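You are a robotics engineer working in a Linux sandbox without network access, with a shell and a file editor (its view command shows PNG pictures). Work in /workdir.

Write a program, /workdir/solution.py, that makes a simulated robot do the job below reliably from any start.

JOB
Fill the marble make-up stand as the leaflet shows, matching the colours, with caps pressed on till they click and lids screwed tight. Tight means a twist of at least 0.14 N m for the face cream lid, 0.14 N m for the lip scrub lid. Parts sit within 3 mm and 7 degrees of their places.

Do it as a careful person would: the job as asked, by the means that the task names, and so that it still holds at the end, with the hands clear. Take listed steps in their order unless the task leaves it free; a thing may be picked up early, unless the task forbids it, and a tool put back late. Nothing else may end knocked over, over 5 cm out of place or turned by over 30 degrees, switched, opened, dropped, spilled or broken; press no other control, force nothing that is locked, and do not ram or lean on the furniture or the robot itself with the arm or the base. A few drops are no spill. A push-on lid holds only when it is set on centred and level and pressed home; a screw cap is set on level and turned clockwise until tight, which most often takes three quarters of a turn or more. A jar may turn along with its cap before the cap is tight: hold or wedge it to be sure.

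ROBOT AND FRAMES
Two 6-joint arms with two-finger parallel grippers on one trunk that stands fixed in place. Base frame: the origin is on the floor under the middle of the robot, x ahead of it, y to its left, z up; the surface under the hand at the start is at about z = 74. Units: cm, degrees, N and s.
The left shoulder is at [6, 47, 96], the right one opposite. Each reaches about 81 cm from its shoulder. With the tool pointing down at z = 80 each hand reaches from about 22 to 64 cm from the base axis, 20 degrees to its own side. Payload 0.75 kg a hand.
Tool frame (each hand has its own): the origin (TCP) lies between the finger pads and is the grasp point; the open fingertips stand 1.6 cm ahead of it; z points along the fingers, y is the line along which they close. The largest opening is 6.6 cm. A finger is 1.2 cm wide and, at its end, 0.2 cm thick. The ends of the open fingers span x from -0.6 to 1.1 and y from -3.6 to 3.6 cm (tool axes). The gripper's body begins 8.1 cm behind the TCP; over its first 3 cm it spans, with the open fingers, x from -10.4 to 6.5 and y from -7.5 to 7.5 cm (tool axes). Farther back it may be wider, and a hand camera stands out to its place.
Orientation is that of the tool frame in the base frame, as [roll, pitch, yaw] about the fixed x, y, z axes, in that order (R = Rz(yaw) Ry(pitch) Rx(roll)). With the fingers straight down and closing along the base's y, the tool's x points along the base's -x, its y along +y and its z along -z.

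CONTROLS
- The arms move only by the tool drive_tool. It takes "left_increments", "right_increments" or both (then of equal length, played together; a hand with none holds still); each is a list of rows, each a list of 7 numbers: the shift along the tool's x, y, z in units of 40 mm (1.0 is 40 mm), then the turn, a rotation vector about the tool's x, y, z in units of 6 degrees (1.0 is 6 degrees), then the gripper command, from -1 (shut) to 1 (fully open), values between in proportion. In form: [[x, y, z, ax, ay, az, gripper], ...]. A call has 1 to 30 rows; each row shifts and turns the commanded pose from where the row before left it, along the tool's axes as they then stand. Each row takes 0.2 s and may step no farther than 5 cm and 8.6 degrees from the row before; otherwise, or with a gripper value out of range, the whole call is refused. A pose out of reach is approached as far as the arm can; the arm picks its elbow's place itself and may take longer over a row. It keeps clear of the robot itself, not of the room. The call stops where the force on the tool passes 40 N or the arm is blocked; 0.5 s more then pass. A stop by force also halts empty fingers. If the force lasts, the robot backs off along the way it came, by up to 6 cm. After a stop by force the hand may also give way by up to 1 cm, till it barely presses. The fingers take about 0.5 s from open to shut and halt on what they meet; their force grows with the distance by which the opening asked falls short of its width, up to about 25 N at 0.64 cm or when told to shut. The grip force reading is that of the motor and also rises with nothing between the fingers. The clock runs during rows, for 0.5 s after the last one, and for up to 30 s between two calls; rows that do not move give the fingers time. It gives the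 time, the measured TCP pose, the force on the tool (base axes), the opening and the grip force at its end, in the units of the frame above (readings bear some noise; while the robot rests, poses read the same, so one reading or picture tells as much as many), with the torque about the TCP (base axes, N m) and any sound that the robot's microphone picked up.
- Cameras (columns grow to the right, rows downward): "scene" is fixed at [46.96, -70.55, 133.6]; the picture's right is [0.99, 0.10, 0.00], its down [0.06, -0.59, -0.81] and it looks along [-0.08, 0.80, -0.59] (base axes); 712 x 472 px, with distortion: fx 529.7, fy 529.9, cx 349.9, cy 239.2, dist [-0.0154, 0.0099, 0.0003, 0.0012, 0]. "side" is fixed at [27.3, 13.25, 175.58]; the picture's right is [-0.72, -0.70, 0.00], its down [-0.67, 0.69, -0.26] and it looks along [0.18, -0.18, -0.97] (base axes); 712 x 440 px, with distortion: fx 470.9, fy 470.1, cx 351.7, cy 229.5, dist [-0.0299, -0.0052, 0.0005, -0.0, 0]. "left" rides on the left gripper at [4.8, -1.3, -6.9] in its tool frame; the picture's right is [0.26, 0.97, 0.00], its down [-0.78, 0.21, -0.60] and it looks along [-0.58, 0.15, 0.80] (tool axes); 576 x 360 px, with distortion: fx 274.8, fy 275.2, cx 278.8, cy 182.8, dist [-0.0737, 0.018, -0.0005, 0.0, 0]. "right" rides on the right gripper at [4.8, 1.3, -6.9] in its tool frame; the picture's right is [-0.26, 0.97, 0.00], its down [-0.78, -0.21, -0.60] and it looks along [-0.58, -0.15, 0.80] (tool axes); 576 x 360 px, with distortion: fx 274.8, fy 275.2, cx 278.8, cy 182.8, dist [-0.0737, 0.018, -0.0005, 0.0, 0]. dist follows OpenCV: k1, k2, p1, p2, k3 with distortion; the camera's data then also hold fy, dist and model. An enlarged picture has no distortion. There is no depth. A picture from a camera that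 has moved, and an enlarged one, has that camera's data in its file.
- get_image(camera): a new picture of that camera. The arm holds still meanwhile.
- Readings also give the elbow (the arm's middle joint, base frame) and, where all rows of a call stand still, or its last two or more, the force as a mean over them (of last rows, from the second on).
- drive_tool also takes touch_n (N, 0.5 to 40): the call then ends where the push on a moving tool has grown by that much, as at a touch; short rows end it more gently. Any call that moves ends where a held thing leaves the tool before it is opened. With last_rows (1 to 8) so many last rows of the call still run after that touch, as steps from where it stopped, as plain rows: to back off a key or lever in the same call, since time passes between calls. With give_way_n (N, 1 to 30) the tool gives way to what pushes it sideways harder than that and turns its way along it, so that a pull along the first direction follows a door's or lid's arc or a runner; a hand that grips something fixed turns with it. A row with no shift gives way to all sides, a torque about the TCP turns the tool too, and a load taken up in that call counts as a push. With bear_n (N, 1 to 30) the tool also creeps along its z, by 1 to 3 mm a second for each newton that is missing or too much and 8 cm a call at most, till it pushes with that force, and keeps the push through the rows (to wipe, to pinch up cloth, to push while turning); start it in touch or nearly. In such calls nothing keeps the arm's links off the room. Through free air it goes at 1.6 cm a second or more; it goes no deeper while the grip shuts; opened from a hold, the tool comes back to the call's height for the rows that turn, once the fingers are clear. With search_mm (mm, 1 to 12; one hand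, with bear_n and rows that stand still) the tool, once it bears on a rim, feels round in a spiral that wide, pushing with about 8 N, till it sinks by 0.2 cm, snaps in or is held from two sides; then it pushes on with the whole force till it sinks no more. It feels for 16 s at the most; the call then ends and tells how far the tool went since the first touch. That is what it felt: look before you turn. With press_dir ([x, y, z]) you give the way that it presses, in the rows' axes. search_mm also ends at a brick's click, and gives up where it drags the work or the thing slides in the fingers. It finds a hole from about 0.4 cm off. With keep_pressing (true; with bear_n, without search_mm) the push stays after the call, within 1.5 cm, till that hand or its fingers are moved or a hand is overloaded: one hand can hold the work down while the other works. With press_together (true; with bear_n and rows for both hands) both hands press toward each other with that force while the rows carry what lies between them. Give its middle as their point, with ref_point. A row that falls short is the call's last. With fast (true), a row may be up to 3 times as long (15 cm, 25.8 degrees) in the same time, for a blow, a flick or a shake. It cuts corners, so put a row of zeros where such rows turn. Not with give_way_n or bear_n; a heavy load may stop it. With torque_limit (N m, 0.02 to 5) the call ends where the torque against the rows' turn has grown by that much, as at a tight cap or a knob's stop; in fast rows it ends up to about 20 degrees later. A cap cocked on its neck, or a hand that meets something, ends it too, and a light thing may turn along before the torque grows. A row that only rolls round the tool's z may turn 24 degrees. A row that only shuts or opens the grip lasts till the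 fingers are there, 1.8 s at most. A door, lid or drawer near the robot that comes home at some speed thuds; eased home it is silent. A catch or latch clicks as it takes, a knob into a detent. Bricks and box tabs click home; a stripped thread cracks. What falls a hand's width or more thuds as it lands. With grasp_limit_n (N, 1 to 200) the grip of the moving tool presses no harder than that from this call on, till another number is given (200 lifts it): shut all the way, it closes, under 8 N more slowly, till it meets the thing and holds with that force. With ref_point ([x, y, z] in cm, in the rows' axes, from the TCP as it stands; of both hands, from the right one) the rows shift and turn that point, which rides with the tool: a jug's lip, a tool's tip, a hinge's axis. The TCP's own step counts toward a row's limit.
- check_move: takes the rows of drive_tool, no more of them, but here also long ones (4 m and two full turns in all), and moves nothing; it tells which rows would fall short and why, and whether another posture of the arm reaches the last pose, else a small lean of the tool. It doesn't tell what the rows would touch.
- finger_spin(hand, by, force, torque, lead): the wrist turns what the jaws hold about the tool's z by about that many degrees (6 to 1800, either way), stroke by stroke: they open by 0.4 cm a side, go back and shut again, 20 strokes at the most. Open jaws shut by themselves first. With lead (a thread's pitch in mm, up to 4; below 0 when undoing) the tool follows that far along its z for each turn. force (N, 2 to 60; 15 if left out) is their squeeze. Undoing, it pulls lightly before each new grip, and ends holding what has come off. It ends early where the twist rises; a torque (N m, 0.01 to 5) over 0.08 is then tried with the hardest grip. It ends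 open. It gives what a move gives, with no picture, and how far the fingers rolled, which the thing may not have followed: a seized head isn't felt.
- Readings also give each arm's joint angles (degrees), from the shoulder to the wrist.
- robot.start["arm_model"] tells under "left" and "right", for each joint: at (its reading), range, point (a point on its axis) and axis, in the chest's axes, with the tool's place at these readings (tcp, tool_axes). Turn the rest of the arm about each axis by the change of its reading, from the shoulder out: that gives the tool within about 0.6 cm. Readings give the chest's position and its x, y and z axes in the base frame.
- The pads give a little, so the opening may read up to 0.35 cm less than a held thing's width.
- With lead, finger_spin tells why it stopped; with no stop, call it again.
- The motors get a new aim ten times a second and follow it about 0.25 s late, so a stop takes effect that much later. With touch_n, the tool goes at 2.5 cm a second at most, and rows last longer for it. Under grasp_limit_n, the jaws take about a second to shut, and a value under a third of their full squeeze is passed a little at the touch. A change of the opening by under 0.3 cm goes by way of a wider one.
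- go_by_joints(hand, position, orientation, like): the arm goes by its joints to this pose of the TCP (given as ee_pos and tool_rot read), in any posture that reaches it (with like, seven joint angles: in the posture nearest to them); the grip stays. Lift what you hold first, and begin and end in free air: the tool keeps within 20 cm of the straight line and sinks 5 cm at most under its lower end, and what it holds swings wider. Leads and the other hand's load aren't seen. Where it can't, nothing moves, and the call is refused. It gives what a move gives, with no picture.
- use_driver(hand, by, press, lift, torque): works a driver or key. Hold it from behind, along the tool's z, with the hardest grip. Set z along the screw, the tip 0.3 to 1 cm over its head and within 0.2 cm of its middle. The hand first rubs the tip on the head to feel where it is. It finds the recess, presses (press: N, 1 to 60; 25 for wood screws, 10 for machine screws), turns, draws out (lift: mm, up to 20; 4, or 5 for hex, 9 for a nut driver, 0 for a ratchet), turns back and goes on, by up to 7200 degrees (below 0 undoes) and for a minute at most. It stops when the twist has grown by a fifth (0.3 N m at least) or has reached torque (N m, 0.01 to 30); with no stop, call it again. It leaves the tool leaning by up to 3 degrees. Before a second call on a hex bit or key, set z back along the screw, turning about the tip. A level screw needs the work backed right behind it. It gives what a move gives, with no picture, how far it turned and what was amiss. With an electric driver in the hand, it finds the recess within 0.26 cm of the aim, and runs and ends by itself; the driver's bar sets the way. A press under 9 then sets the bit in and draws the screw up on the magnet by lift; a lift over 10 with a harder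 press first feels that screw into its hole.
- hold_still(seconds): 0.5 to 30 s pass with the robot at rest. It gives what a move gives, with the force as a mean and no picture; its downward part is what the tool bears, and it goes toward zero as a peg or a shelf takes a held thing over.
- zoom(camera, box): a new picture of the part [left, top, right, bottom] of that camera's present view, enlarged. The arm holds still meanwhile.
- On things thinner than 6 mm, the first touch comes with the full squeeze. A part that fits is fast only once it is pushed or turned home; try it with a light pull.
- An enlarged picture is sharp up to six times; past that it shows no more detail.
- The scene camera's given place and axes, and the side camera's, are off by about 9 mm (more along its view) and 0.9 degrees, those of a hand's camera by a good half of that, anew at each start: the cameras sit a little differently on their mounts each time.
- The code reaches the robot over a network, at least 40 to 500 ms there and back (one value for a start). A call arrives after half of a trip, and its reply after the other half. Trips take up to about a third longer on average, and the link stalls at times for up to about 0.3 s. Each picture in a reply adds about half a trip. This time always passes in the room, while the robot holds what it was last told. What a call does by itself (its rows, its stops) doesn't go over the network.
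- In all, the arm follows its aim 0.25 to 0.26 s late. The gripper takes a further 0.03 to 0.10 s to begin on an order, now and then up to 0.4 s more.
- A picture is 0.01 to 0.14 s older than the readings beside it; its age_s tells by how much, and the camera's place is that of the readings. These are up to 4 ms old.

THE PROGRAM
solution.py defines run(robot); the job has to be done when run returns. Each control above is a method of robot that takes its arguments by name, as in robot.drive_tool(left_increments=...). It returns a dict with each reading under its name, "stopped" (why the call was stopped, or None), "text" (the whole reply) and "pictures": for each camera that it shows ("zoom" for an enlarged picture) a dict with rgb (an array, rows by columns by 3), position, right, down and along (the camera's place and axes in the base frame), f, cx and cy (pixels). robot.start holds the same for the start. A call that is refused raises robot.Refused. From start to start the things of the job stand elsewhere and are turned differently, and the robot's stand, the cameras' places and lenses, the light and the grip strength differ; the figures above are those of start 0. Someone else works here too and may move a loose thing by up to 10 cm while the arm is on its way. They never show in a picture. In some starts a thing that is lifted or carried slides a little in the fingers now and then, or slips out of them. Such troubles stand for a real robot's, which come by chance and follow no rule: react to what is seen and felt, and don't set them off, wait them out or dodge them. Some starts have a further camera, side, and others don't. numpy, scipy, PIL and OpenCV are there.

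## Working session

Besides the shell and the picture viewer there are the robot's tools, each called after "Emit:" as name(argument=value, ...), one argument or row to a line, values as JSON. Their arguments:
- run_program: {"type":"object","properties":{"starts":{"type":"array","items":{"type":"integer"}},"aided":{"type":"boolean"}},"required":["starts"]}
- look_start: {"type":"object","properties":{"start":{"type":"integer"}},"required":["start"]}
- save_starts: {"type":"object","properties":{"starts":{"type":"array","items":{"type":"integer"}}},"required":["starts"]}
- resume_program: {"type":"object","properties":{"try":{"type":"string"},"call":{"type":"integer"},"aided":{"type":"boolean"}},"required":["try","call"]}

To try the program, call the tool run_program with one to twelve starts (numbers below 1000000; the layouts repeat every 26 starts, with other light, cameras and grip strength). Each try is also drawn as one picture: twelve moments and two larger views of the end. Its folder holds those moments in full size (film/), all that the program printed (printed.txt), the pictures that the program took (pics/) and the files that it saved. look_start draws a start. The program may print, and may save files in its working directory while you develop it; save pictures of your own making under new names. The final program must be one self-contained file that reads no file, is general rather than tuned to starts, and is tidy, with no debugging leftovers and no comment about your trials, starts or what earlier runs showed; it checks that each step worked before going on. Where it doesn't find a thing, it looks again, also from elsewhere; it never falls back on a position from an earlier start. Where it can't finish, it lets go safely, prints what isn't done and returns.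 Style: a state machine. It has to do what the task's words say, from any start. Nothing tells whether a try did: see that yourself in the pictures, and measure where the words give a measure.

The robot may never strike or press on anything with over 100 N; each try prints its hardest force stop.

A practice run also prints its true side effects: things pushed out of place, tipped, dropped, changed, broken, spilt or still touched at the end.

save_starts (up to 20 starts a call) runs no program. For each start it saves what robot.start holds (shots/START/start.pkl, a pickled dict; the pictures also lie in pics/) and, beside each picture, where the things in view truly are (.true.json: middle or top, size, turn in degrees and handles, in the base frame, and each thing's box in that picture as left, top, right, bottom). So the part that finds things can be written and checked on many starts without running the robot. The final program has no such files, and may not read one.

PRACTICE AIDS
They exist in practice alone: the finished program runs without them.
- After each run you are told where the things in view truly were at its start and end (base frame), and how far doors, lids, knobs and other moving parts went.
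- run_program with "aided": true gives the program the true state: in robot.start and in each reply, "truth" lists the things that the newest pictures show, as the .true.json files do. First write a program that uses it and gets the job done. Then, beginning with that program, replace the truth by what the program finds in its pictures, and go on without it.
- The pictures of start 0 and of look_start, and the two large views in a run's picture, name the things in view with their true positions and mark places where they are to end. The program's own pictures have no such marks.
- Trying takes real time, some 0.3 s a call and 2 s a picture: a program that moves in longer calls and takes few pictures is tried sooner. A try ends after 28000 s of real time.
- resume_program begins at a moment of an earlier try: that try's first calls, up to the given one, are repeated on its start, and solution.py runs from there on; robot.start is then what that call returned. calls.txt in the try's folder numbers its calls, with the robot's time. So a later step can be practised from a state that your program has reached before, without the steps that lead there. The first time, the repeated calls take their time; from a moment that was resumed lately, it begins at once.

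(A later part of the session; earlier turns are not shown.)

```bash
cd /workdir && cat src/60_scene.py src/65_sighting.py src/70_plan.py
```

```text
# ----------------------------------------------------------------- the scene

# Where the fingers take a part: the height of their pads, its width there, how
# far they open for it, and the degrees between the sides they can come from.
Grip = namedtuple("Grip", "height width opening pitch")
# A kind of part: its height, the radius of its foot and of its widest place,
# the height of its foot in the stand or on its base, how far it goes down from
# the first touch to there, and its grips.
Kind = namedtuple("Kind", "height foot radius seat entry grips")
KINDS = {
    "lipstick": Kind(6.3, 1.0, 1.0, 1.5, 1.5, [Grip(4.3, 1.48, 3.0, 10)]),
    "cap": Kind(3.8, 1.0, 1.0, 3.2, 3.1, [Grip(2.7, 2.0, 3.4, 10)]),
    "pot": Kind(3.7, 2.1, 2.85, 1.8, 1.2, [Grip(2.6, 4.2, 5.6, 90)]),
    "lid": Kind(1.5, 1.95, 1.95, 2.9, 0.8, [Grip(1.15, 3.9, 5.2, 10)]),
    "brush": Kind(8.1, 1.1, 1.65, 1.4, 1.6, [Grip(7.3, 3.3, 4.8, 10)]),
}
BASES = {"cap": "lipstick", "lid": "pot"}
LEAFLET_HALF, LEAFLET_LEAN = 21.0, radians(30)
WORK_AREA = ((22, 85), (-58, 58))
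LIKE_ENOUGH = 0.5


class Part:
    def __init__(self, kind, colour):
        self.kind, self.colour = kind, colour
        self.name = "brush" if kind == "brush" else f"{colour} {kind}"
        self.size = KINDS[kind]
        self.whole = self.shape = shape_of(kind, colour)
        self.pose = self.base = None
        self.last = np.array([45.0, 0.0, TABLE_Z])
        self.placed = False
        self.troubles = self.searches = 0

    def middle(self, pose=None):
        return apply(self.pose if pose is None else pose, UP * self.size.height / 2)

    def seen_in(self, view, pose, slimmer=0.0):
        return squeezed(inverse(view.pose) @ pose, slimmer)

    def gloss(self):
        """The sigma of the share by which the part may look too slim."""
        return 0.04 if self.kind in ("lipstick", "cap", "brush") else 0.01

    def sunk(self, depth):
        """What shows of the part when it stands so deep in a hole."""
        return [piece._replace(points=np.maximum(piece.points, (-9, -9, depth)),
                               edges_above=max(piece.edges_above, depth + 0.01)) for piece in self.whole]


class Scene:
    """What is known of the table: the stand, the leaflet behind it and the parts."""

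    def __init__(self):
        self.stand = self.leaflet = self.colours = None
        self.parts = [Part(kind, c) for kind in ("lipstick", "cap") for c in STICK_COLOURS]
        self.parts += [Part(kind, c) for kind in ("pot", "lid") for c in POT_COLOURS]
        self.parts.append(Part("brush", "brown"))
        for part, other in itertools.permutations(self.parts, 2):
            if (other.kind, other.colour) == (BASES.get(part.kind), part.colour):
                part.base = other

    def goal_of(self, part):
        if part.base:
            return part.base.pose @ standing(0, 0, part.size.seat)
        spot = BRUSH_SPOT if part.kind == "brush" else PLACES[self.colours.index(part.colour)].spot
        return self.stand @ standing(*spot, part.size.seat)

    def known(self, *without):
        return [part for part in self.parts if part.pose is not None and part not in without]

    def note(self, part, pose, placed=False):
        part.pose, part.placed = pose, placed
        if pose is not None:
            part.last = pose[:3, 3]
        part.shape = part.sunk(part.size.entry) if placed and not part.base else part.whole

    def move_stand(self, stand):
        for part in self.parts:
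            if part.placed:
                part.pose = stand @ inverse(self.stand) @ part.pose
        self.stand = stand

    def over_stand(self, points, margin=0.0):
        local = apply(inverse(self.stand), points)
        return np.all(np.abs(local[..., :2]) < np.add(STAND_HALF, margin), axis=-1)

    def on_free_table(self, points):
        (x0, x1), (y0, y1) = WORK_AREA
        x, y = points[..., 0], points[..., 1]
        local = apply(inverse(self.leaflet), points)
        behind = (np.abs(local[..., 0]) < LEAFLET_HALF) & (local[..., 1] > 0)
        return (x > x0) & (x < x1) & (y > y0) & (y < y1) & ~behind & ~self.over_stand(points)

    def find_leaflet(self, views):
        """Finds the leaflet's lower edge: table in front of it, paper behind."""
        (x0, x1), (y0, y1) = WORK_AREA
        x, y = np.meshgrid(np.arange(x0, x1 + 10, 0.5), np.arange(y0, y1, 0.5))
        grid = np.stack([x, y, np.full_like(x, TABLE_Z)], axis=-1)
        paper, count = np.zeros_like(x), np.full_like(x, 0.3)
        for view in views:
            local = apply(inverse(view.pose), grid)
            uv = view.project(local)
            seen = view.inside(uv) * (local[..., 2] > 1) * sample(view.clear, uv)
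            paper += seen * (sample(view.maps["grey"], uv) - sample(view.maps["table"], uv))
            count += seen
        paper = np.where(self.over_stand(grid, 3.5), -1, paper / count)
        along = np.linspace(-LEAFLET_HALF, LEAFLET_HALF, 29)
        strips = np.array([[(u, v, 0) for u in along] for v in (0.6, 1.5, -0.6, -1.5)])
        best = (-np.inf, None)
        for yaw in radians(np.arange(-125, -54, 2)):
            points = grid[::2, ::2].reshape(-1, 1, 3) + (strips @ rot_z(yaw).T).reshape(-1, 3)
            values = sample(paper, (points[..., :2] - (x0, y0)) / 0.5).reshape(-1, 2, 2 * len(along)).mean(axis=2)
            scores = values[:, 0] - values[:, 1]
            k = scores.argmax()
            if scores[k] > best[0]:
                best = (scores[k], frame(rot_z(yaw), grid[::2, ::2].reshape(-1, 3)[k]))
        self.leaflet = best[1]

    def find_stand(self, view):
        """Finds the stand anew, wherever it has been pushed."""
        found, guess = match_labels(view, [[colour] for colour in self.colours])
        if len(found) < 4:
            return False

        def moved(x):
            return guess @ standing(x[0], x[1], 0, x[2])
        item = (view, stand_shape(self.colours), lambda x: inverse(view.pose) @ moved(x), self.bare(view))
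        fit = fit_contours([item], [0.5, 0.5, 0.05], (8, 5, 3))
        if fit.share > 0.5:
            self.move_stand(moved(fit.x))
        return fit.share > 0.5

    def bare(self, view, *without):
        """The pixels that show none of the known parts."""
        clear = view.clear
        for part in self.known(*without):
            clear = clear * (1 - view.cover(part.shape, inverse(view.pose) @ part.pose, grow=4))
        return clear

    def clear_for(self, view, part, pose):
        """The pixels in which nothing known can hide the part."""
        clear, eye = view.clear, view.pose[:3, 3]
        distance = norm((part.middle(pose) - eye)[:2])
        for other in self.known(part):
            if norm((other.middle() - eye)[:2]) < distance - 1.5 or (other.base is part and other.placed):
                clear = clear * (1 - view.cover(other.shape, inverse(view.pose) @ other.pose, grow=2))
        return clear

    def likeness(self, views, part, pose, masks=None):
        """How well the views show a part in a pose; None where they can't tell."""
        masks = masks or [view.clear for view in views]
        marks = np.array([v.likeness(part.shape, part.seen_in(v, pose), mask) for v, mask in zip(views, masks)])
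        weights = np.sqrt(marks[:, 1]) * (0.3 + marks[:, 0])
        return float(np.average(marks[:, 0], weights=weights)) if weights.any() else None

    def shown(self, views, part):
        """The likeness of a part in the pose noted for it."""
        return self.likeness(views, part, part.pose, [self.clear_for(v, part, part.pose) for v in views])

    def refine(self, views, part, pose, across, upright=0.08, tipping=1e-4):
        """Fits a part's pose; the sigmas tell how far it may be off."""
        middle = part.middle(pose)

        def moved(x):
            return shifted(turned(pose, rot_vec(x[3:6]), middle), x[:3])
        items = [(v, part.shape, lambda x, v=v: part.seen_in(v, moved(x), x[6]), self.clear_for(v, part, pose))
                 for v in views]
        scale = max(v.f / norm(middle - v.pose[:3, 3]) for v in views)
        reach = int(np.clip(max(across, upright) * scale, 4, 24))
        sigma = [across, across, upright, tipping, tipping, 0.25, part.gloss()]
        return moved(fit_contours(items, sigma, (reach, reach // 2 + 1, 3)).x)

    def guesses(self, view, part, clear):
        """Poses in which a part may stand behind the patches of its colour."""
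        middles, sizes = view.blobs(part.colour, clear)
        height = part.size.height
        shares = {"lipstick": (0.25, 0.5, 0.9), "cap": (0.5, 0.9), "brush": (0.85,)}.get(part.kind, (0.6,))
        yaws = radians([0, 22, 45, 67] if part.kind == "pot" else [0])
        for middle, size in zip(middles, sizes):
            tries = []
            for share in shares:
                (point,), (area,) = view.on_level(middle, TABLE_Z + share * height)
                if self.on_free_table(point) and 0.15 * part.size.foot ** 2 < size * area < 80:
                    tries += [standing(point[0], point[1], TABLE_Z, yaw) for yaw in yaws]
            marks = [self.likeness([view], part, pose) or 0 for pose in tries]
            if tries and max(marks) > 0.3:
                yield max(marks), tries[int(np.argmax(marks))]

    def offers(self, views, parts, masks):
        """The poses in which the views may show these parts, the likeliest first."""
        offers = []
        for part in parts:
            guesses = [(m, pose, v) for v, mask in zip(views, masks) for m, pose in self.guesses(v, part, mask)]
            tried = []
            for _, pose, view in sorted(guesses, key=lambda guess: -guess[0]):
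                if len(tried) < 5 and all(norm(pose[:3, 3] - other) > 1.0 for other in tried):
                    tried.append(pose[:3, 3])
                    pose = self.refine([view], part, pose, 1.0)
                    offers.append((self.likeness(views, part, pose) or 0, part, pose))
        return sorted(offers, key=lambda offer: -offer[0])

    def apart(self, part, pose):
        return all(norm((part.middle(pose) - other.middle())[:2]) > 0.8 * (part.size.foot + other.size.foot)
                   for other in self.known(part))

    def spot(self, views):
        """Looks in the views for the parts whose places aren't known."""
        lost = [part for part in self.parts if part.pose is None]
        for mark, part, pose in self.offers(views, lost, [view.clear for view in views]):
            if mark > LIKE_ENOUGH and part.pose is None and self.apart(part, pose):
                best = [v for v in views if (self.likeness([v], part, pose) or 0) > LIKE_ENOUGH]
                self.note(part, self.refine(best, part, pose, 0.4))
                DEBUG.found(self, part, mark)

    def update(self, view, *without):
        """Notes loose parts that the view shows in new places, or no longer in their old ones; tells of any."""
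        loose = [part for part in self.known(*without) if not part.placed]
        marks = {part: self.shown([view], part) for part in loose}
        gone = [part for part in loose if marks[part] is not None and marks[part] < 0.15]
        for part in gone:
            self.note(part, None)
        unseen = [part for part in loose if marks[part] is None]
        for mark, part, pose in self.offers([view], unseen, [self.bare(view)]):
            if mark > 0.7 and self.apart(part, pose) and norm(pose[:3, 3] - part.pose[:3, 3]) > 2:
                self.note(part, pose)
                gone.append(part)
        DEBUG.updated(view, self, gone, marks)
        return bool(gone)


class Sighting:
    """A held part near its goal, seen by the holding hand's camera and by the other's.

    It measures how the part sits in the fingers, and where the stand and the part's base are."""

    def __init__(self, scene, views, part, held, base):
        self.scene, self.views, self.part, self.held, self.base = scene, views, part, held, base
        self.tool = views[0].tool
        fingers = finger_shape(views[0].opening)
        for view in views[1:]:
            view.clear = view.clear * (1 - view.cover(fingers, inverse(view.pose) @ self.tool, grow=4))
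        self.sigma = [0.15, 0.15, 0.01, 0.4, 0.05, 0.4, 0.02, 0.12, 0.05, 0.05, 0.05, 0.03, 0.03]
        self.sigma += ([0.03] * 3 + [0.0015] * 3 + [part.gloss()] * 2) * len(views)

    def stand(self, x):
        return self.scene.stand @ standing(x[0], x[1], 0, x[2])

    def slipped(self, slip):
        return frame(p=PAD) @ twist(slip) @ frame(p=-PAD) @ self.held

    def base_pose(self, x):
        seat = self.stand(x) @ inverse(self.scene.stand) @ self.base.pose
        return seat @ twist(np.r_[x[9:11], 0, x[11:13], 0])

    def items(self, k):
        """What a view shows: the stand, the held part and its base, if any."""
        scene, view, part, base = self.scene, self.views[k], self.part, self.base
        pose = self.tool @ self.held
        beside = 1 - view.cover(part.shape, inverse(view.pose) @ pose, grow=5)

        def eye(x):
            return twist(x[13 + 8 * k:19 + 8 * k]) @ inverse(view.pose)
        yield view, stand_shape(scene.colours), lambda x: eye(x) @ self.stand(x), scene.bare(view, part) * beside
        yield (view, part.shape, lambda x: squeezed(eye(x) @ self.tool @ self.slipped(x[3:9]), x[19 + 8 * k]),
               scene.clear_for(view, part, pose))
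        if base:
            yield (view, base.shape, lambda x: squeezed(eye(x) @ self.base_pose(x), x[20 + 8 * k]),
                   scene.clear_for(view, base, base.pose) * beside)

    def fit(self):
        """Fits all; tells the share of the outline that agrees for the stand, the part and the base."""
        rows = [list(self.items(k)) for k in range(len(self.views))]
        items = [item for row in rows for item in row]
        self.x = fit_contours(items, self.sigma, (14, 8, 4, 3)).x
        DEBUG.held(self, items)
        return [agreement(column, self.x) for column in zip(*rows)]

    def search(self):
        """Tries out how the part may have slid and tipped between the pads."""
        def mark(slip):
            return self.scene.likeness(self.views, self.part, self.tool @ self.slipped(slip)) or 0
        along = self.held[:3, 2]
        slips = [np.r_[along * slide + np.cross(along, (0, 1, 0)) * aside, 0, radians(tip), 0]
                 for slide in np.arange(-2.1, 1.3, 0.3) for aside in (-0.4, 0, 0.4) for tip in range(-40, 41, 8)]
        self.held = self.slipped(max(slips, key=mark))


# ------------------------------------------------------------------ planning

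PAD = np.array([0.3, 0.0, 0.8])     # the middle between the fingertips, in the tool frame
TRAVEL_Z = TABLE_Z + 11.0           # a carried part's foot is lifted this high
PLATFORM_X, PLATFORM_Z = 23.0, 84.0
TILTS = range(0, 61, 5)
EASY = 7.0                          # a way that costs less than this is taken at once


def box_points(xs, ys, zs, spacing):
    axes = [np.linspace(a, b, int((b - a) / spacing) + 2) for a, b in (xs, ys, zs)]
    return np.array(list(itertools.product(*axes)))


def hand_points(arm, opening):
    """Points on the hand, and how much room each of them needs."""
    points = []
    for z in (1.46, 0.8, 0, -1, -2, -3, -4.5, -6, -7.5):
        x0, x1, y0, y1 = (np.interp(-z, [-f[0] for f in FINGER], [f[k] for f in FINGER]) for k in range(1, 5))
        points += [(x, side * (opening / 2 + y), z) for side in (1, -1)
                   for x, y in ((x0, y0), (x1, y0), (x0, y1), (x1, y1), ((x0 + x1) / 2, y1))]
    camera = -1.3 * arm.sign
    points = np.vstack([points, box_points((-2.2, 2.2), (-7.5, 7.5), (-11, -8.1), 2.3),
                        box_points((3.6, 6.5), (camera - 2.2, camera + 2.2), (-9.5, -6.3), 2.3),
                        box_points((-10.4, -5.5), (-2.4, 2.4), (-14.5, -9.5), 2.6),
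                        box_points((-3.5, 3.5), (-3, 3), (-19, -12), 4)])
    return points, np.minimum(0.1 + 0.06 * (1.46 - points[:, 2]), 0.7)


class Obstacles:
    """What the hand must keep off, with the parts as upright cylinders."""

    def __init__(self, scene, *without):
        self.to_stand, self.to_leaflet = inverse(scene.stand), inverse(scene.leaflet)
        posts = [(0, 0, 0, 0)]
        for part in scene.known(*without):
            posts += self.posts_of(part)
        self.posts = np.array(posts)

    @staticmethod
    def posts_of(part):
        size, T = part.size, part.pose
        if lean(T) > 20:
            return [(*p[:2], size.radius, p[2] + size.radius)
                    for p in apply(T, np.outer([0.15, 0.5, 0.85], UP * size.height))]
        if part.kind == "pot":
            corners = apply(T, [(x, y, 2.9) for x in (-1.1, 1.1) for y in (-1.1, 1.1)])
            return [(x, y, 1.3, z) for x, y, z in corners] + [(*T[:2, 3], 1.5, T[2, 3] + size.height)]
        return [(*T[:2, 3], size.radius, T[2, 3] + size.height)]

    def room(self, points, needs):
        """The least room that the points have to spare: above the table and the stand, and from all else."""
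        local = apply(self.to_stand, points)
        beside = (np.abs(local[:, :2]) - STAND_HALF).max(axis=1) - 0.25
        floor = np.minimum(local[:, 2], np.maximum(beside, local[:, 2] - STAND_HEIGHT))
        across = norm(points[:, None, :2] - self.posts[:, :2], axis=2) - self.posts[:, 2] - 0.2
        posts = np.maximum(across, points[:, 2:] - self.posts[:, 3] - 0.1).min(axis=1)
        u, v, z = apply(self.to_leaflet, points).T
        leaflet = np.maximum(np.abs(u) - LEAFLET_HALF - 2, z * np.sin(LEAFLET_LEAN) - v * np.cos(LEAFLET_LEAN) - 0.5)
        platform = np.maximum(points[:, 0] - PLATFORM_X, points[:, 2] - PLATFORM_Z)
        return (floor - needs).min(), (np.minimum(posts, np.minimum(leaflet, platform)) - needs).min()


Hold = namedtuple("Hold", "cost tool")
# One move of a part by one hand: to its goal (halt is None), or to a halt on the way.
Leg = namedtuple("Leg", "cost arm grip pick put halt")


def grasp(grip, pose, turn, tilt):
    """The tool's pose for holding a part, turned and tilted by degrees against the part's axis."""
    R = pose[:3, :3] @ tool_axes(radians(turn), radians(tilt))
    return frame(R, apply(pose, UP * grip.height) - R @ PAD)


def lowest(part, pose):
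    return apply(pose, np.vstack([piece.points for piece in part.whole]))[:, 2].min()


def lifted(part, pose, tool):
    """The tool's pose straight above, at the height for carrying."""
    return shifted(tool, UP * max(TRAVEL_Z - lowest(part, pose), 5.5))


def hold_cost(arm, obstacles, hand, tool, leeway=0.0):
    """How awkward a pose of the hand is; None where it can't be had."""
    q = arm.joints_for(tool)
    margin = joint_margin(q)
    if margin < -10 * leeway or arm.margin(shifted(tool, UP * 9)) < -8:
        return None
    floor, room = obstacles.room(apply(tool, hand[0]), hand[1])
    if min(floor, room) < -leeway:
        return None
    tilt = lean(tool @ frame(rot_x(np.pi)))
    return 4 * np.exp(-room / 0.7) + 2.5 * np.exp(-margin / 15) + (q[3] / 1.2) ** 2 + (q[5] / 2.2) ** 2 + (tilt / 45) ** 2


def holds(arm, obstacles, part, pose):
    """For each grip and each tilt against the part's axis, the best way to hold the part in this pose."""
    best = {}
    for grip in part.size.grips:
        hand = hand_points(arm, grip.opening)
        for tilt, turn in itertools.product(TILTS, range(0, 360, grip.pitch)):
            tool = grasp(grip, pose, turn, tilt)
            cost = hold_cost(arm, obstacles, hand, tool)
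            if cost is not None and ((grip, tilt) not in best or cost < best[grip, tilt].cost):
                best[grip, tilt] = Hold(cost, tool)
    return best


def best_leg(picks, puts, halt):
    legs = [Leg(pick.cost + puts[arm][key].cost, arm, key[0], pick.tool, puts[arm][key].tool, halt)
            for arm in picks for key, pick in picks[arm].items() if key in puts[arm]]
    return min(legs, key=lambda leg: leg.cost, default=None)


def halts(scene, part, count=3):
    """Poses for setting a part down within both arms' reach, with the most room around them."""
    obstacles = Obstacles(scene, part)
    points = np.array([(x, y, TABLE_Z) for x in np.arange(33, 47, 1.5) for y in np.arange(-15, 16, 1.5)])
    room = (norm(points[:, None, :2] - obstacles.posts[:, :2], axis=2) - obstacles.posts[:, 2]).min(axis=1)
    room = np.minimum(room, (np.abs(apply(obstacles.to_stand, points)[:, :2]) - STAND_HALF).max(axis=1) + 1)
    merit = np.minimum(room, 8) - 0.2 * np.hypot(points[:, 0] - 37, points[:, 1])
    spots = []
    for k in np.argsort(-merit):
        if len(spots) < count and room[k] > 4 and all(norm(points[k] - s) > 4 for s in spots):
            spots.append(points[k])
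    return [standing(*spot, yaw) for spot in spots for yaw in radians([0, 30, 60] if part.kind == "pot" else [0])]


def plan(arms, scene, part):
    """The first leg of the best way to bring a part to its goal."""
    def ways(pose, *without):
        obstacles = Obstacles(scene, part, *without)
        return {arm: holds(arm, obstacles, part, pose) for arm in arms}
    picks, puts = ways(part.pose), ways(scene.goal_of(part), part.base)
    best = best_leg(picks, puts, None)
    if best and best.cost < EASY:
        return best
    for halt in halts(scene, part):
        there = ways(halt)
        first, second = best_leg(picks, there, halt), best_leg(there, puts, None)
        if first and second and (best is None or first.cost + second.cost + 1 < best.cost):
            best = first._replace(cost=first.cost + second.cost + 1)
    return best


def tool_for(arm, obstacles, part, grip, held, goal, near):
    """A pose of the tool, close to another, that puts the held part at its goal."""
    now = near @ held
    R = align(now[:3, 2], goal[:3, 2]) @ now[:3, :3]
    if part.kind == "pot":
        R = R @ rot_z(wrap(heading(R.T @ goal[:3, 0]), np.pi / 2))
    hand = hand_points(arm, grip.opening)
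    for spin in sorted(range(-180, 180, 90 if part.kind == "pot" else 10), key=abs):
        tool = frame(R @ rot_z(radians(spin)), goal[:3, 3]) @ inverse(held)
        if hold_cost(arm, obstacles, hand, tool, leeway=0.4) is not None:
            return tool
    return None


def lookout(watcher, scene, busy, target):
    """A pose from which a hand's camera sees a point from the side, clear of the other hand."""
    column = apply(busy.pose, hand_points(busy, busy.opening)[0][::3])
    column = np.vstack([column + UP * z for z in (-8, -4, 0, 5)])
    points, needs = hand_points(watcher, WIDEST)
    obstacles = Obstacles(scene)
    best = (np.inf, None)
    for swing, tilt, distance in itertools.product(range(-40, 61, 20), (25, 35, 45), (28, 34, 40, 48)):
        T = watcher.gaze(target, swing, tilt, distance)
        hand = apply(T, points)
        if watcher.margin(T) < 2 or hand[:, 2].min() < TRAVEL_Z + 1 or obstacles.room(hand, needs)[1] < 2:
            continue
        if norm(hand[::3, None] - column, axis=2).min() > 6:
            sight = (apply(T, watcher.mount()[:3, 3]) - target)[:2]
            cost = 3 * (sight @ (busy.pose[1, 1], -busy.pose[0, 1]) / norm(sight)) ** 2
            best = min(best, (cost + distance / 20 + abs(tilt - 35) / 30 + abs(swing - 10) / 80, T), key=lambda b: b[0])
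    return best[1]


def stroke_for(arm, obstacles, part, pose):
    """The tool's pose at the start of the easiest stroke for screwing a lid on, and the stroke's degrees."""
    grip = part.size.grips[0]
    hand = hand_points(arm, grip.opening)
    upright = frame(p=pose[:3, 3])
    best = (np.inf, None, 0)
    for tilt in TILTS:
        tools = [grasp(grip, upright, turn, tilt) for turn in range(0, 360, 10)]
        costs = [hold_cost(arm, obstacles, hand, tool) for tool in tools]
        for start, steps in itertools.product(range(36), (3, 6)):
            arc = [costs[start - k] for k in range(steps + 1)]
            if None not in arc and max(arc) + 6 / steps < best[0]:
                best = (max(arc) + 6 / steps, tools[start], 10 * steps)
    return best[1:]
```

```bash
cd /workdir && cat src/80_job.py exp/debug.py
```

```text
# ------------------------------------------------------------------- the job

STEPS = ("lipstick", "cap", "pot", "lid", "brush")
TABLE_SPOTS = [(37, 4), (38, 26), (52, 27), (66, 22), (58, 41)]
# Swing, tilt and distance of the first look at something, and of the next ones.
OUTLOOKS = [(10, 5, 34), (45, 20, 30), (-30, 20, 30), (20, 35, 38)]
# Where later tries at putting a part in aim, beside its measured place.
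ASIDE = [(0, 0), (0, 0), (-0.12, 0), (0.12, 0), (0, 0.12), (0, -0.12), (0, 0)]
# How far a part may stay above its seat when it is let go.
SHORT_OF_SEAT = {"lipstick": 0.7, "pot": 1.05, "lid": 0.45, "brush": 0.7}
CLICK_FORCE = 28.0
# Readings of the wrist's twist in N m: with the lid turning freely it shows the wrist's
# friction, about 0.1; the lid is tight where it is 0.14 above that, and twice that is safe.
LID_SNUG, LID_TIGHT = 0.17, 0.42
MOST_TROUBLES = 8


class State(Enum):
    MEASURE = auto()
    CHOOSE = auto()
    SEARCH = auto()
    PICK = auto()
    CARRY = auto()
    AIM = auto()
    PUT = auto()
    TIGHTEN = auto()
    RELEASE = auto()
    CHECK = auto()
    RECOVER = auto()
    INSPECT = auto()
    FINISH = auto()


class Job:
    """The state machine: each state has a method of its name that returns the next state."""

    def __init__(self, robot):
        self.arms = [Arm(robot, side) for side in ("left", "right")]
        self.scene = Scene()
        self.part = self.leg = self.held = self.tool = None
        self.watching = False
        self.tries = self.mishaps = self.inspections = 0

    def run(self, errors):
        state = State.MEASURE
        while state:
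            try:
                DEBUG.state(self, state)
                state = getattr(self, state.name.lower())()
            except errors as error:
                DEBUG.trouble(error)
                print(f"{state.name.lower()}, {self.part.name if self.part else 'start'}: {error}")
                self.mishaps += 1
                if state is State.FINISH:
                    break
                state = State.RECOVER if self.mishaps < 60 else State.FINISH
        undone = [part.name for part in self.scene.parts if not part.placed]
        print("Not done: " + ", ".join(undone) if undone else "The stand is filled.")

    # -- helpers

    @property
    def arm(self):
        return self.leg.arm

    @property
    def watcher(self):
        return self.arms[1 - self.arms.index(self.arm)]

    def goal(self):
        return self.scene.goal_of(self.part) if self.leg.halt is None else self.leg.halt

    def entry(self):
        return self.part.size.entry if self.leg.halt is None else 0.0

    def base(self):
        return self.part.base if self.leg.halt is None else None

    def rise(self, arm):
        """Takes a hand straight up out of the way of things."""
        low = apply(arm.pose, hand_points(arm, arm.opening)[0])[:, 2].min()
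        if low < TRAVEL_Z:
            arm.slide(shifted(arm.pose, UP * (TRAVEL_Z + 1 - low)))

    def rest(self, arm):
        T = frame(tool_axes(0, 0), (32, arm.sign * 46, TABLE_Z + 26))
        if norm(arm.pose[:3, 3] - T[:3, 3]) > 4:
            self.rise(arm)
            arm.travel(T)

    def make_way(self, arm):
        self.rest(self.arms[1 - self.arms.index(arm)])
        self.rise(arm)

    def view_of(self, arm, point, outlook):
        """A picture of the surroundings of a point, in a list; none where the arm can't get there."""
        T = arm.reachable_gaze(np.asarray(point, float), *outlook)
        if T is None:
            return []
        self.make_way(arm)
        arm.grip = WIDEST
        arm.travel(T)
        return [arm.look()]

    def table_views(self, arm, outlook):
        return [v for x, y in TABLE_SPOTS for v in self.view_of(arm, (x, y * arm.sign, TABLE_Z), outlook)]

    def calibrate(self, arm):
        """Measures an arm's errors against its fingers and the stand; returns the views of the stand."""
        scene = self.scene
        for target, swing in itertools.product(((52, 5), (50, 15), (50, -5), (42, 5)), (25, 0)):
            gauge, views = Gauge(arm), []
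            arm.travel(arm.reachable_gaze(np.array([*target, TABLE_Z + STAND_HEIGHT]), swing, 12, 38))
            for width in (2.2, WIDEST):
                arm.open_to(width)
                views.append(arm.look())
            if gauge.add_fingers(views):
                arm.register(views[1])
                if gauge.add_first(views[1], scene.colours):
                    break
        else:
            raise Trouble("the stand isn't to be seen")
        for swing, tilt, distance, roll, aside in MEASURING_VIEWS:
            target = apply(gauge.stand(gauge.x), (-aside * arm.sign, -1, STAND_HEIGHT))
            T = arm.reachable_gaze(target, swing, tilt, distance, roll)
            if T is not None:
                arm.travel(T)
                gauge.add(arm.look())
        if len(gauge.views) < 6:
            raise Trouble("too few pictures of the stand agree")
        gauge.refit()
        if scene.stand is None:
            scene.stand = gauge.stand(gauge.x)
        arm.base = scene.stand @ inverse(gauge.stand(gauge.x)) @ arm.base
        for view in gauge.views:
            arm.register(view)
        return gauge.views

    def verify(self, view):
        """Makes sure that the part to be picked and its neighbours are where they were; refines its pose."""
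        scene, part = self.scene, self.part
        pose = scene.refine([view], part, part.pose, 0.6)
        mark = scene.likeness([view], part, pose, [scene.clear_for(view, part, pose)])
        DEBUG.seen(view, part, pose, mark)
        if mark is not None and mark < 0.4:
            scene.note(part, None)
            raise Trouble("it is no longer there")
        if mark is not None:
            part.pose = pose

    def sight(self):
        """Measures how the part sits in the hand and where it is to go."""
        scene, part, arm, watcher = self.scene, self.part, self.arm, self.watcher
        if not arm.holds_something():
            raise Trouble("it has slipped out")
        low, high = self.goal()[:3, 3] + UP * self.entry(), apply(arm.pose @ self.held, UP * 2)
        views = [arm.look()]
        if self.watching:
            views.append(watcher.look(watcher.box_around((low + high) / 2, max(7, norm(high - low) / 2 + 3))))
        sighting = Sighting(scene, views, part, self.held, self.base())
        shares = sighting.fit()
        if self.leg.halt is None and (shares[0] or 0) < 0.45 and self.watching:
            if not scene.find_stand(watcher.look()):
                raise Trouble("the stand isn't to be seen")
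            shares = sighting.fit()
        if (shares[1] or 0) < 0.55:
            sighting.search()
            shares = sighting.fit()
        if (shares[1] or 0) < 0.3:
            raise Trouble("it can't be made out in the fingers")
        self.held = sighting.slipped(sighting.x[3:9])
        if self.leg.halt is None:
            pose = part.base and sighting.base_pose(sighting.x)
            scene.move_stand(sighting.stand(sighting.x))
            if part.base:
                part.base.pose = pose
        self.tool = self.pose_for_putting(self.tool)

    def pose_for_putting(self, near):
        obstacles = Obstacles(self.scene, self.part, self.base())
        tool = tool_for(self.arm, obstacles, self.part, self.leg.grip, self.held, self.goal(), near)
        if tool is None:
            raise Trouble("it sits too askew in the fingers")
        return tool

    def seat_of(self, part, views):
        """The pose in which the views show a part in or just over its place, and whether it is seated."""
        scene, goal = self.scene, self.scene.goal_of(part)
        masks = [scene.clear_for(view, part, goal) for view in views]
        poses = [shifted(goal, UP * z) for z in np.arange(0, part.size.entry + 0.2, 0.3)]
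        pose = max(poses, key=lambda pose: scene.likeness(views, part, pose, masks) or 0)
        pose = scene.refine(views, part, pose, 0.1, 0.3, 0.05)
        mark = scene.likeness(views, part, pose, masks)
        off = untwist(inverse(goal) @ pose)
        DEBUG.seat(views, part, pose, mark, off)
        if (mark or 0) < 0.45:
            return None, False
        return pose, norm(off[:2]) < 0.3 and off[2] < 0.25 and lean(pose) < 6

    # -- states

    def measure(self):
        scene, stand_views, table_views = self.scene, [], []
        for arm in self.arms:
            self.make_way(arm)
            stand_views += self.calibrate(arm)
            scene.colours = read_labels(stand_views, scene.stand)
            table_views += self.table_views(arm, OUTLOOKS[0])
        scene.find_leaflet(stand_views + table_views)
        scene.spot(table_views)
        return State.CHOOSE

    def choose(self):
        scene = self.scene
        self.leg = self.held = None
        for part in scene.parts:
            if part.pose is None and part.searches < len(OUTLOOKS):
                self.part = part
                return State.SEARCH
        for kind in STEPS:
            ready = [part for part in scene.known() if part.kind == kind and not part.placed
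                     and part.troubles < MOST_TROUBLES and (part.base is None or part.base.placed)]
            options = []
            for part in sorted(ready, key=lambda part: part is not self.part):
                leg = plan(self.arms, scene, part)
                options += [(leg, part)] if leg else []
                if leg and leg.cost < EASY + 2:
                    break
            if options:
                self.leg, self.part = min(options, key=lambda option: option[0].cost)
                return State.PICK
        return State.INSPECT

    def search(self):
        scene, part = self.scene, self.part
        outlook = OUTLOOKS[part.searches]
        part.searches += 1
        arms = sorted(self.arms, key=lambda arm: -arm.sign * part.last[1])
        scene.spot(self.view_of(arms[0], part.last, outlook))
        for arm in arms:
            if part.pose is None:
                scene.spot(self.table_views(arm, outlook))
        if part.pose is not None:
            part.searches = 0
        return State.CHOOSE

    def pick(self):
        scene, part, arm, grip = self.scene, self.part, self.arm, self.leg.grip
        planned = part.pose

        def tool():
            change = part.pose @ inverse(planned)
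            if part.kind == "pot" or lean(planned) > 20:
                return change @ self.leg.pick
            return shifted(self.leg.pick, part.pose[:3, 3] - planned[:3, 3])
        self.make_way(arm)
        arm.grip = grip.opening
        above = lifted(part, planned, tool())
        arm.travel(shifted(above, -3 * above[:3, 2]))
        view = arm.look()
        self.verify(view)
        if scene.update(view, part):
            raise Trouble("things around it have been moved")
        arm.slide(lifted(part, part.pose, tool()))
        top = apply(part.pose, np.vstack([piece.points for piece in part.shape]))[:, 2].max()
        arm.slide(shifted(tool(), UP * (top + 2.3 - apply(tool(), PAD)[2])))
        self.verify(arm.look())
        if not arm.lower(tool(), PAD, 0.05):
            scene.note(part, None)
            raise Trouble("the fingers meet something")
        arm.centre(tool(), PAD, 0.12, -0.1)
        self.verify(arm.look())
        arm.open_to(grip.width + 0.2)
        arm.open_to(0)
        DEBUG.hand(self, "shut")
        self.held = inverse(arm.pose) @ part.pose
        self.held[1, 3] -= apply(self.held, UP * grip.height)[1]
        scene.note(part, None)
        if not -0.7 < arm.opening - grip.width < 0.3:
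            self.held = None
            raise Trouble("the fingers haven't got it")
        arm.slide(lifted(part, arm.pose @ self.held, arm.pose))
        return State.CARRY

    def carry(self):
        arm, goal = self.arm, self.goal()
        self.watching = False
        self.rest(self.watcher)
        self.tool = self.pose_for_putting(self.leg.put)
        arm.travel(lifted(self.part, goal, self.tool))
        post = lookout(self.watcher, self.scene, arm, goal[:3, 3] + UP * (self.entry() + 2))
        if post is not None:
            self.watcher.grip = WIDEST
            self.watcher.travel(post)
            self.watching = True
        self.sight()
        self.tries = 0
        return State.AIM

    def aim(self):
        self.arm.slide(shifted(self.tool, UP * (self.entry() + 2.2)))
        self.sight()
        return State.PUT

    def put(self):
        part, arm, entry, foot = self.part, self.arm, self.entry(), self.held[:3, 3]
        tool = shifted(self.tool, (*ASIDE[self.tries], 0))
        if arm.offset(tool, foot)[2] < entry + 1.2 or norm(arm.offset(tool, foot)[:2]) > 1:
            arm.slide(shifted(tool, UP * (entry + 2.2)))
        arm.heard = ""
        arm.lower(tool, foot, entry + 0.35)
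        if self.leg.halt is None:
            arm.centre(tool, foot, 0.07, entry + 0.1)
        DEBUG.hand(self, "gate")
        arm.lower(tool, foot, entry - 0.3)
        arm.lower(tool, foot, -0.6, slack=0.1)
        short = arm.offset(tool, foot)[2]
        DEBUG.hand(self, "down")
        if self.leg.halt is not None:
            done = short < 0.35
        elif part.kind == "cap":
            while short < 0.6 and arm.push < CLICK_FORCE and not arm.clicked() and arm.offset(tool, foot)[2] > -0.5:
                arm.nudge(tool, foot, 0.3, slack=0.05)
            DEBUG.hand(self, "pressed")
            done = arm.clicked()
        else:
            done = short < SHORT_OF_SEAT[part.kind]
        arm.ease_off()
        if done:
            return State.TIGHTEN if part.kind == "lid" and self.leg.halt is None else State.RELEASE
        self.tries += 1
        if self.tries == len(ASIDE):
            raise Trouble("it doesn't go in")
        arm.slide(shifted(arm.pose, UP * (entry + 3.5 - short)))
        return State.AIM

    def tighten(self):
        part, arm, grip, goal = self.part, self.arm, self.leg.grip, self.goal()
        start, stroke = stroke_for(arm, Obstacles(self.scene, part, part.base), part, shifted(goal, UP * 0.15))
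        if start is None:
            raise Trouble("there is no room for turning it")
        left = next((a for a in (30, 20, 10) if arm.margin(turned(arm.pose, rot_z(radians(-a)), goal[:3, 3])) > 0), 0)
        total = 0
        while arm.roll_torque < LID_TIGHT and total < 1100:
            if left <= 0:
                arm.open_to(grip.opening)
                arm.slide(shifted(arm.pose, UP * 1.2))
                arm.swing(goal[:3, 3], np.degrees(wrap(heading(start[:, 1]) - heading(arm.pose[:, 1]))))
                arm.lower(start, PAD, 0.05)
                arm.centre(start, PAD, 0.08, -0.1)
                arm.open_to(0)
                left = stroke
                if abs(arm.opening - grip.width) > 0.5:
                    raise Trouble("the fingers haven't got it")
            step = min(left, 3 if arm.roll_torque > LID_SNUG else 10)
            arm.swing(goal[:3, 3], -step)
            left, total = left - step, total + step
            DEBUG.turn(self, total)
        if arm.roll_torque < LID_TIGHT:
            raise Trouble("it doesn't get tight")
        arm.swing(goal[:3, 3], 1.5)
        return State.RELEASE

    def release(self):
        arm, pose = self.arm, self.goal()
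        arm.open_to(self.leg.grip.opening)
        self.held = None
        self.scene.note(self.part, pose, placed=self.leg.halt is None)
        arm.slide(lifted(self.part, pose, arm.pose))
        DEBUG.hand(self, "away")
        return State.CHECK if self.leg.halt is None else State.CHOOSE

    def check(self):
        scene, part, watcher = self.scene, self.part, self.watcher
        pose, seated = None, False
        if self.watching:
            pose, seated = self.seat_of(part, [watcher.look(watcher.box_around(part.middle(), 7))])
        if not seated:
            views = [v for arm in self.arms for v in self.view_of(arm, part.middle(), (20, 30, 24))]
            pose, seated = self.seat_of(part, views)
        if not seated:
            scene.note(part, pose)
            raise Trouble("it isn't seated")
        return State.CHOOSE

    def recover(self):
        scene, part = self.scene, self.part
        if scene.leaflet is None:
            return State.MEASURE if self.mishaps < 3 else State.FINISH
        if part:
            part.troubles += 1
        if self.held is not None and self.arm.holds_something():
            arm = self.arm
            arm.ease_off()
            arm.slide(lifted(part, arm.pose @ self.held, arm.pose))
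            for halt in halts(scene, part):
                near = grasp(self.leg.grip, halt, np.degrees(arm.bearing(halt[:3, 3]) - heading(halt[:, 0])), 20)
                self.leg = self.leg._replace(halt=halt, put=near)
                if tool_for(arm, Obstacles(scene, part), part, self.leg.grip, self.held, halt, near) is not None:
                    return State.CARRY
        if self.leg:
            if self.held is not None:
                part.last = self.arm.pose[:3, 3] * (1, 1, 0) + UP * TABLE_Z
            self.arm.open_to(self.leg.grip.opening)
            self.rise(self.arm)
        return State.CHOOSE

    def inspect(self):
        scene = self.scene
        self.part = None
        self.inspections += 1
        middle = apply(scene.stand, UP * STAND_HEIGHT)
        views = [v for arm in self.arms for swing in (0, 35) for v in self.view_of(arm, middle, (swing, 25, 30))]
        amiss = False
        for part in scene.parts:
            mark = scene.shown(views, part) if part.placed else None
            DEBUG.say("final", part.name, mark)
            if mark is not None and mark < 0.3:
                scene.note(part, None)
                amiss = True
        return State.CHOOSE if amiss and self.inspections < 3 else State.FINISH

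    def finish(self):
        for arm in self.arms:
            if arm.grip == 0:
                arm.open_to(arm.opening + 1.2)
        for arm in self.arms:
            self.rest(arm)


def run(robot):
    Job(robot).run((Trouble, robot.Refused, ValueError))
import pickle,time,traceback
np.set_printoptions(precision=1,suppress=True,linewidth=170)
class Debug:
    def __init__(s): s.n=0;s.job=None;s.T={};s.t0=time.time()
    def tname(s,p):
        pre={'teal':'face cream','yellow':'lip scrub'}
        return 'powder brush' if p.kind=='brush' else f'{pre[p.colour]} {p.kind}' if p.colour in pre else f'{p.colour} lipstick'+(' cap' if p.kind=='cap' else '')
    def reply(s): return max((a.reply for a in s.job.arms),key=lambda r:r['time_s'])
    def truth(s,name):
        t=[t for t in s.reply().get('truth') or [] if t['name']==name];return t[0] if t else None
    def say(s,*a): print('   ',*a)
    def rel(s,part):
        t=s.truth(s.tname(part))
        return f"TRUE {t['centre']} foot {t['foot_top_z'][0]} tilt {t['tilt']} yaw {t['yaw']}" if t else ''
    def state(s,job,state):
        s.job=job;L=job.leg
        if state.name=='PICK': print(f"== t={s.reply()['time_s']} real={time.time()-s.t0:.0f} PICK {job.part.name} at {job.part.pose[:3,3]} {L.arm.side} cost {L.cost:.1f} tilt {lean(L.pick@frame(rot_x(np.pi))):.0f} grip {L.grip.height} halt {None if L.halt is None else (L.halt[:3,3],round(lean(L.halt)))}")
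        elif state.name in('SEARCH','RECOVER','INSPECT','FINISH'): print('==',s.reply()['time_s'],state.name,job.part and job.part.name,job.part and s.rel(job.part))
    def trouble(s,e):
        if not isinstance(e,Trouble): print(traceback.format_exc())
        print('!!',s.reply().get('heard',''),end=' ')
    def hand(s,job,tag):
        a=job.arm;r=a.reply;o=a.offset(job.tool,job.held[:3,3])*10 if tag in('gate','down','pressed') else ''
        print('   ',tag,o,'op',a.opening,'push',a.push,s.rel(job.part),a.heard)
    def turn(s,job,total):
        t=s.truth(s.tname(job.part));a=job.arm
        if a.roll_torque>.17 or total%120==0: print('    turn',total,'tw %.2f'%a.roll_torque,(t['foot_top_z'][0],t['yaw'],t['tilt']) if t else '',a.reply.get('heard',''))
    def draw(s,v,shape,T,im,col=(0,255,0)):
        for p in shape:
            P=apply(T,p.points)
            if P[:,2].min()<.5: continue
            uv,h=v.outline(P); cv2.polylines(im,[np.round(np.clip(uv[h],-1e4,1e4)*16).astype(np.int32)],True,col,1,cv2.LINE_AA,4)
    def image(s,v): return np.clip(v.rgb*1.25,0,255).astype(np.uint8).copy()
    def save(s,ims,tag):
        s.n+=1;h=min(i.shape[0] for i in ims);cv2.imwrite(f'd{s.n:03d}_{tag}.jpg'.replace(' ','_'),np.hstack([i[:h][::-1,::-1] for i in ims])[...,::-1]);return f'd{s.n}'
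    def seen(s,v,part,pose,mark):
        im=s.image(v);s.draw(v,part.shape,part.seen_in(v,pose),im)
        print('    seen',mark and round(mark,2),(pose-part.pose)[:3,3]*10,s.save([im],'seen_'+part.name))
    def seat(s,views,part,pose,mark,off):
        ims=[s.image(v) for v in views]
        for v,im in zip(views,ims): s.draw(v,part.shape,part.seen_in(v,pose),im)
        print('    seat',mark and round(mark,2),off[:3]*10,'lean %.1f'%lean(pose),s.save(ims,'seat_'+part.name))
    def found(s,scene,part,mark):
        t=s.truth(s.tname(part));e=norm(part.middle()-t['centre']) if t else -1
        if s.job.part or e>.3 or mark<.6: print('    found',part.name,'%.2f'%mark,part.middle(),'lean %.0f'%lean(part.pose),'err %.2f'%e,s.rel(part))
    def updated(s,v,scene,gone,marks):
        low={p.name:round(m,2) for p,m in marks.items() if m is not None and m<.4}
        if gone or low:
            im=s.image(v)
            for p in scene.known(): s.draw(v,p.shape,p.seen_in(v,p.pose),im)
            print('    update gone',[(p.name,s.rel(p)) for p in gone],low,s.save([im],'update'))
    def held(s,S,items):
        ims=[s.image(v) for v in S.views];sh=[];x=S.x
        for v,shape,pose,clear in items:
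            im=ims[S.views.index(v)];s.draw(v,shape,pose(x),im);c=v.contour(shape,pose(x),3,clear);sh.append(f'{(np.abs(v.misfit(c,pose(x)))<1.5).sum()}/{c.offered}')
            for p in c.found: cv2.circle(im,tuple(np.round(p).astype(int)),1,(255,0,255),-1)
        P=S.tool@S.slipped(x[3:9]);t=s.truth(s.tname(S.part));St=s.truth('marble make-up stand');e=''
        if t and St: e=f"err {(S.part.middle(P)-t['centre']-(S.stand(x)[:3,3]+UP*1.5-St['centre']))*10} truetilt {t['tilt']}"
        print('    held stand',x[:2]*10,'slip',x[3:6]*10,np.degrees(x[6:9]),*(['base',x[9:11]*10,np.degrees(x[11:13])] if S.base else []),*sh,'lean %.1f'%lean(P),e,s.save(ims,'held_'+S.part.name))
DEBUG=Debug()
_run=run
def run(robot):
    try: _run(robot)
    finally: print(' '*2500)
```

View /workdir/runs/015_start1/film.png

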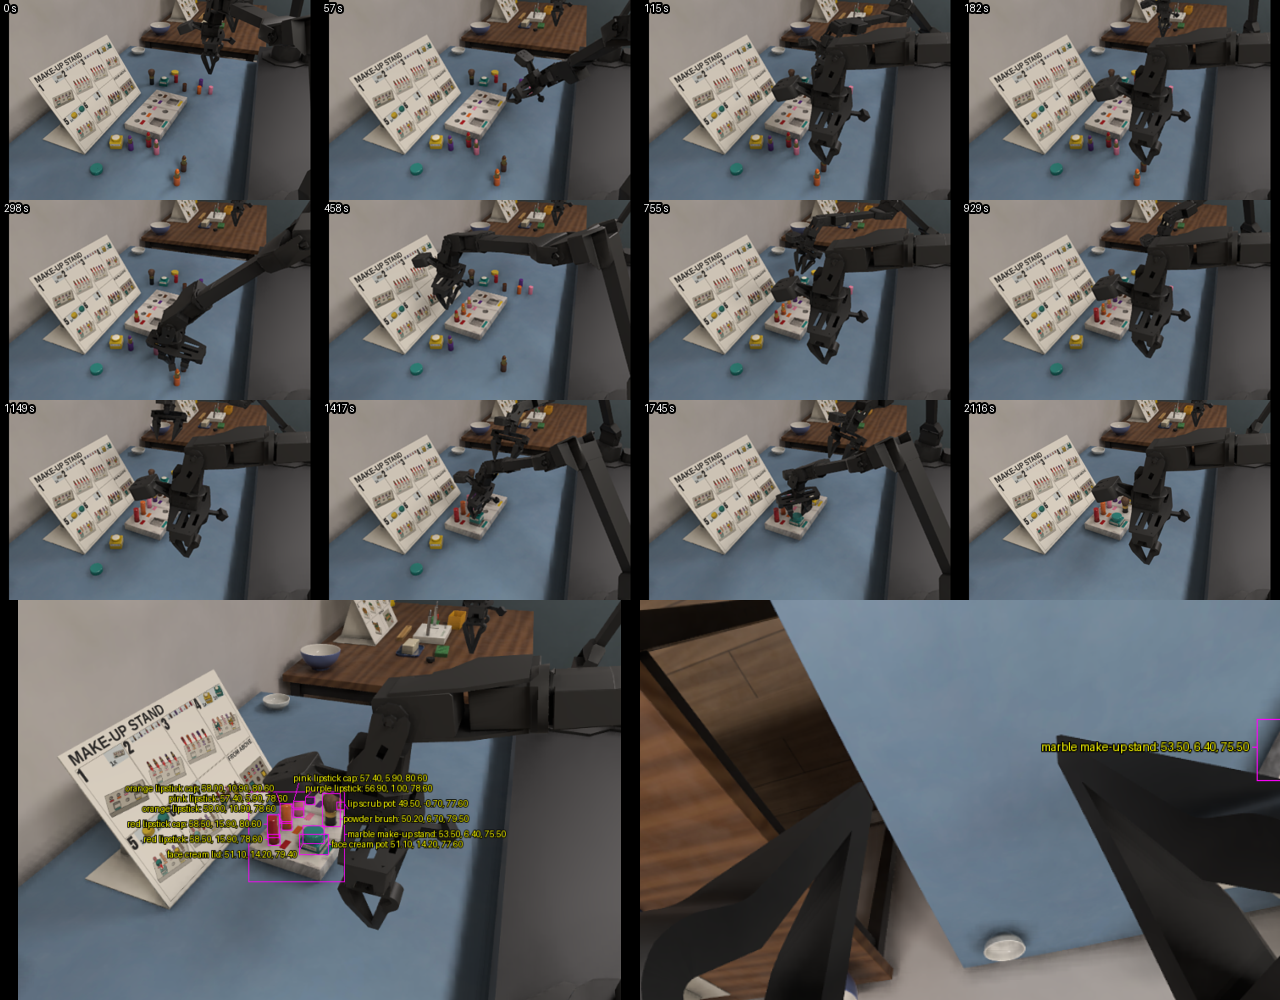

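```bash
cd /workdir && ls -la --time-style=full-iso runs | cut -c30- && ls runs/015_start1/pics | wc -l && ls runs/015_start1/pics | tail -5 && awk '{print $3}' runs/015_start1/calls.txt | sort | uniq -c | sort -rn | head -5; sed -n 300,310p runs/015_start1/calls.txt | cut -c1-200; du -sh runs/015_start1; df -h /workdir | tail -1
```

```text
6 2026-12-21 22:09:01.899075355 +0000 .
6 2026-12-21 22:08:26.979074152 +0000 ..
6 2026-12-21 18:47:39.527753926 +0000 002_start1
6 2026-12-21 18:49:27.135757635 +0000 003_start1
6 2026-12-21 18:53:31.331766051 +0000 004_start0
6 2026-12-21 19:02:14.759784091 +0000 005_start0
6 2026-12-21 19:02:25.783784471 +0000 005_start4
6 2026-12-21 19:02:20.279784281 +0000 005_start8
6 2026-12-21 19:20:59.043822839 +0000 006_start4
6 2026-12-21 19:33:12.683848123 +0000 007_start4
6 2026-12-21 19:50:36.783884107 +0000 008_start1
6 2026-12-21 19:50:46.667884448 +0000 008_start8
6 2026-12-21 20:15:52.694841370 +0000 009_start1
6 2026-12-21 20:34:04.238878989 +0000 010_start1
6 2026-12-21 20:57:39.714927772 +0000 011_start1
6 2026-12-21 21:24:42.958983717 +0000 012_start1
6 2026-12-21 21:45:55.723027582 +0000 013_start1
6 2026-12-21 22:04:18.355065583 +0000 014_start1
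6 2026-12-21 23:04:03.179189132 +0000 015_start1
398
977_zoom.png
978_zoom.json
978_zoom.png
999_zoom.json
999_zoom.png
   1396 s
300 541.4 s drive_tool
301 542.4 s drive_tool
302 543.4 s drive_tool
303 544.4 s drive_tool
304 545.4 s drive_tool
305 546.3 s drive_tool
306 547.3 s drive_tool
307 548.3 s drive_tool
308 549.5 s drive_tool
309 550.5 s drive_tool
310 551.5 s drive_tool
63M	runs/015_start1
/dev/vda        252G  2.1G   80G   3% /
```

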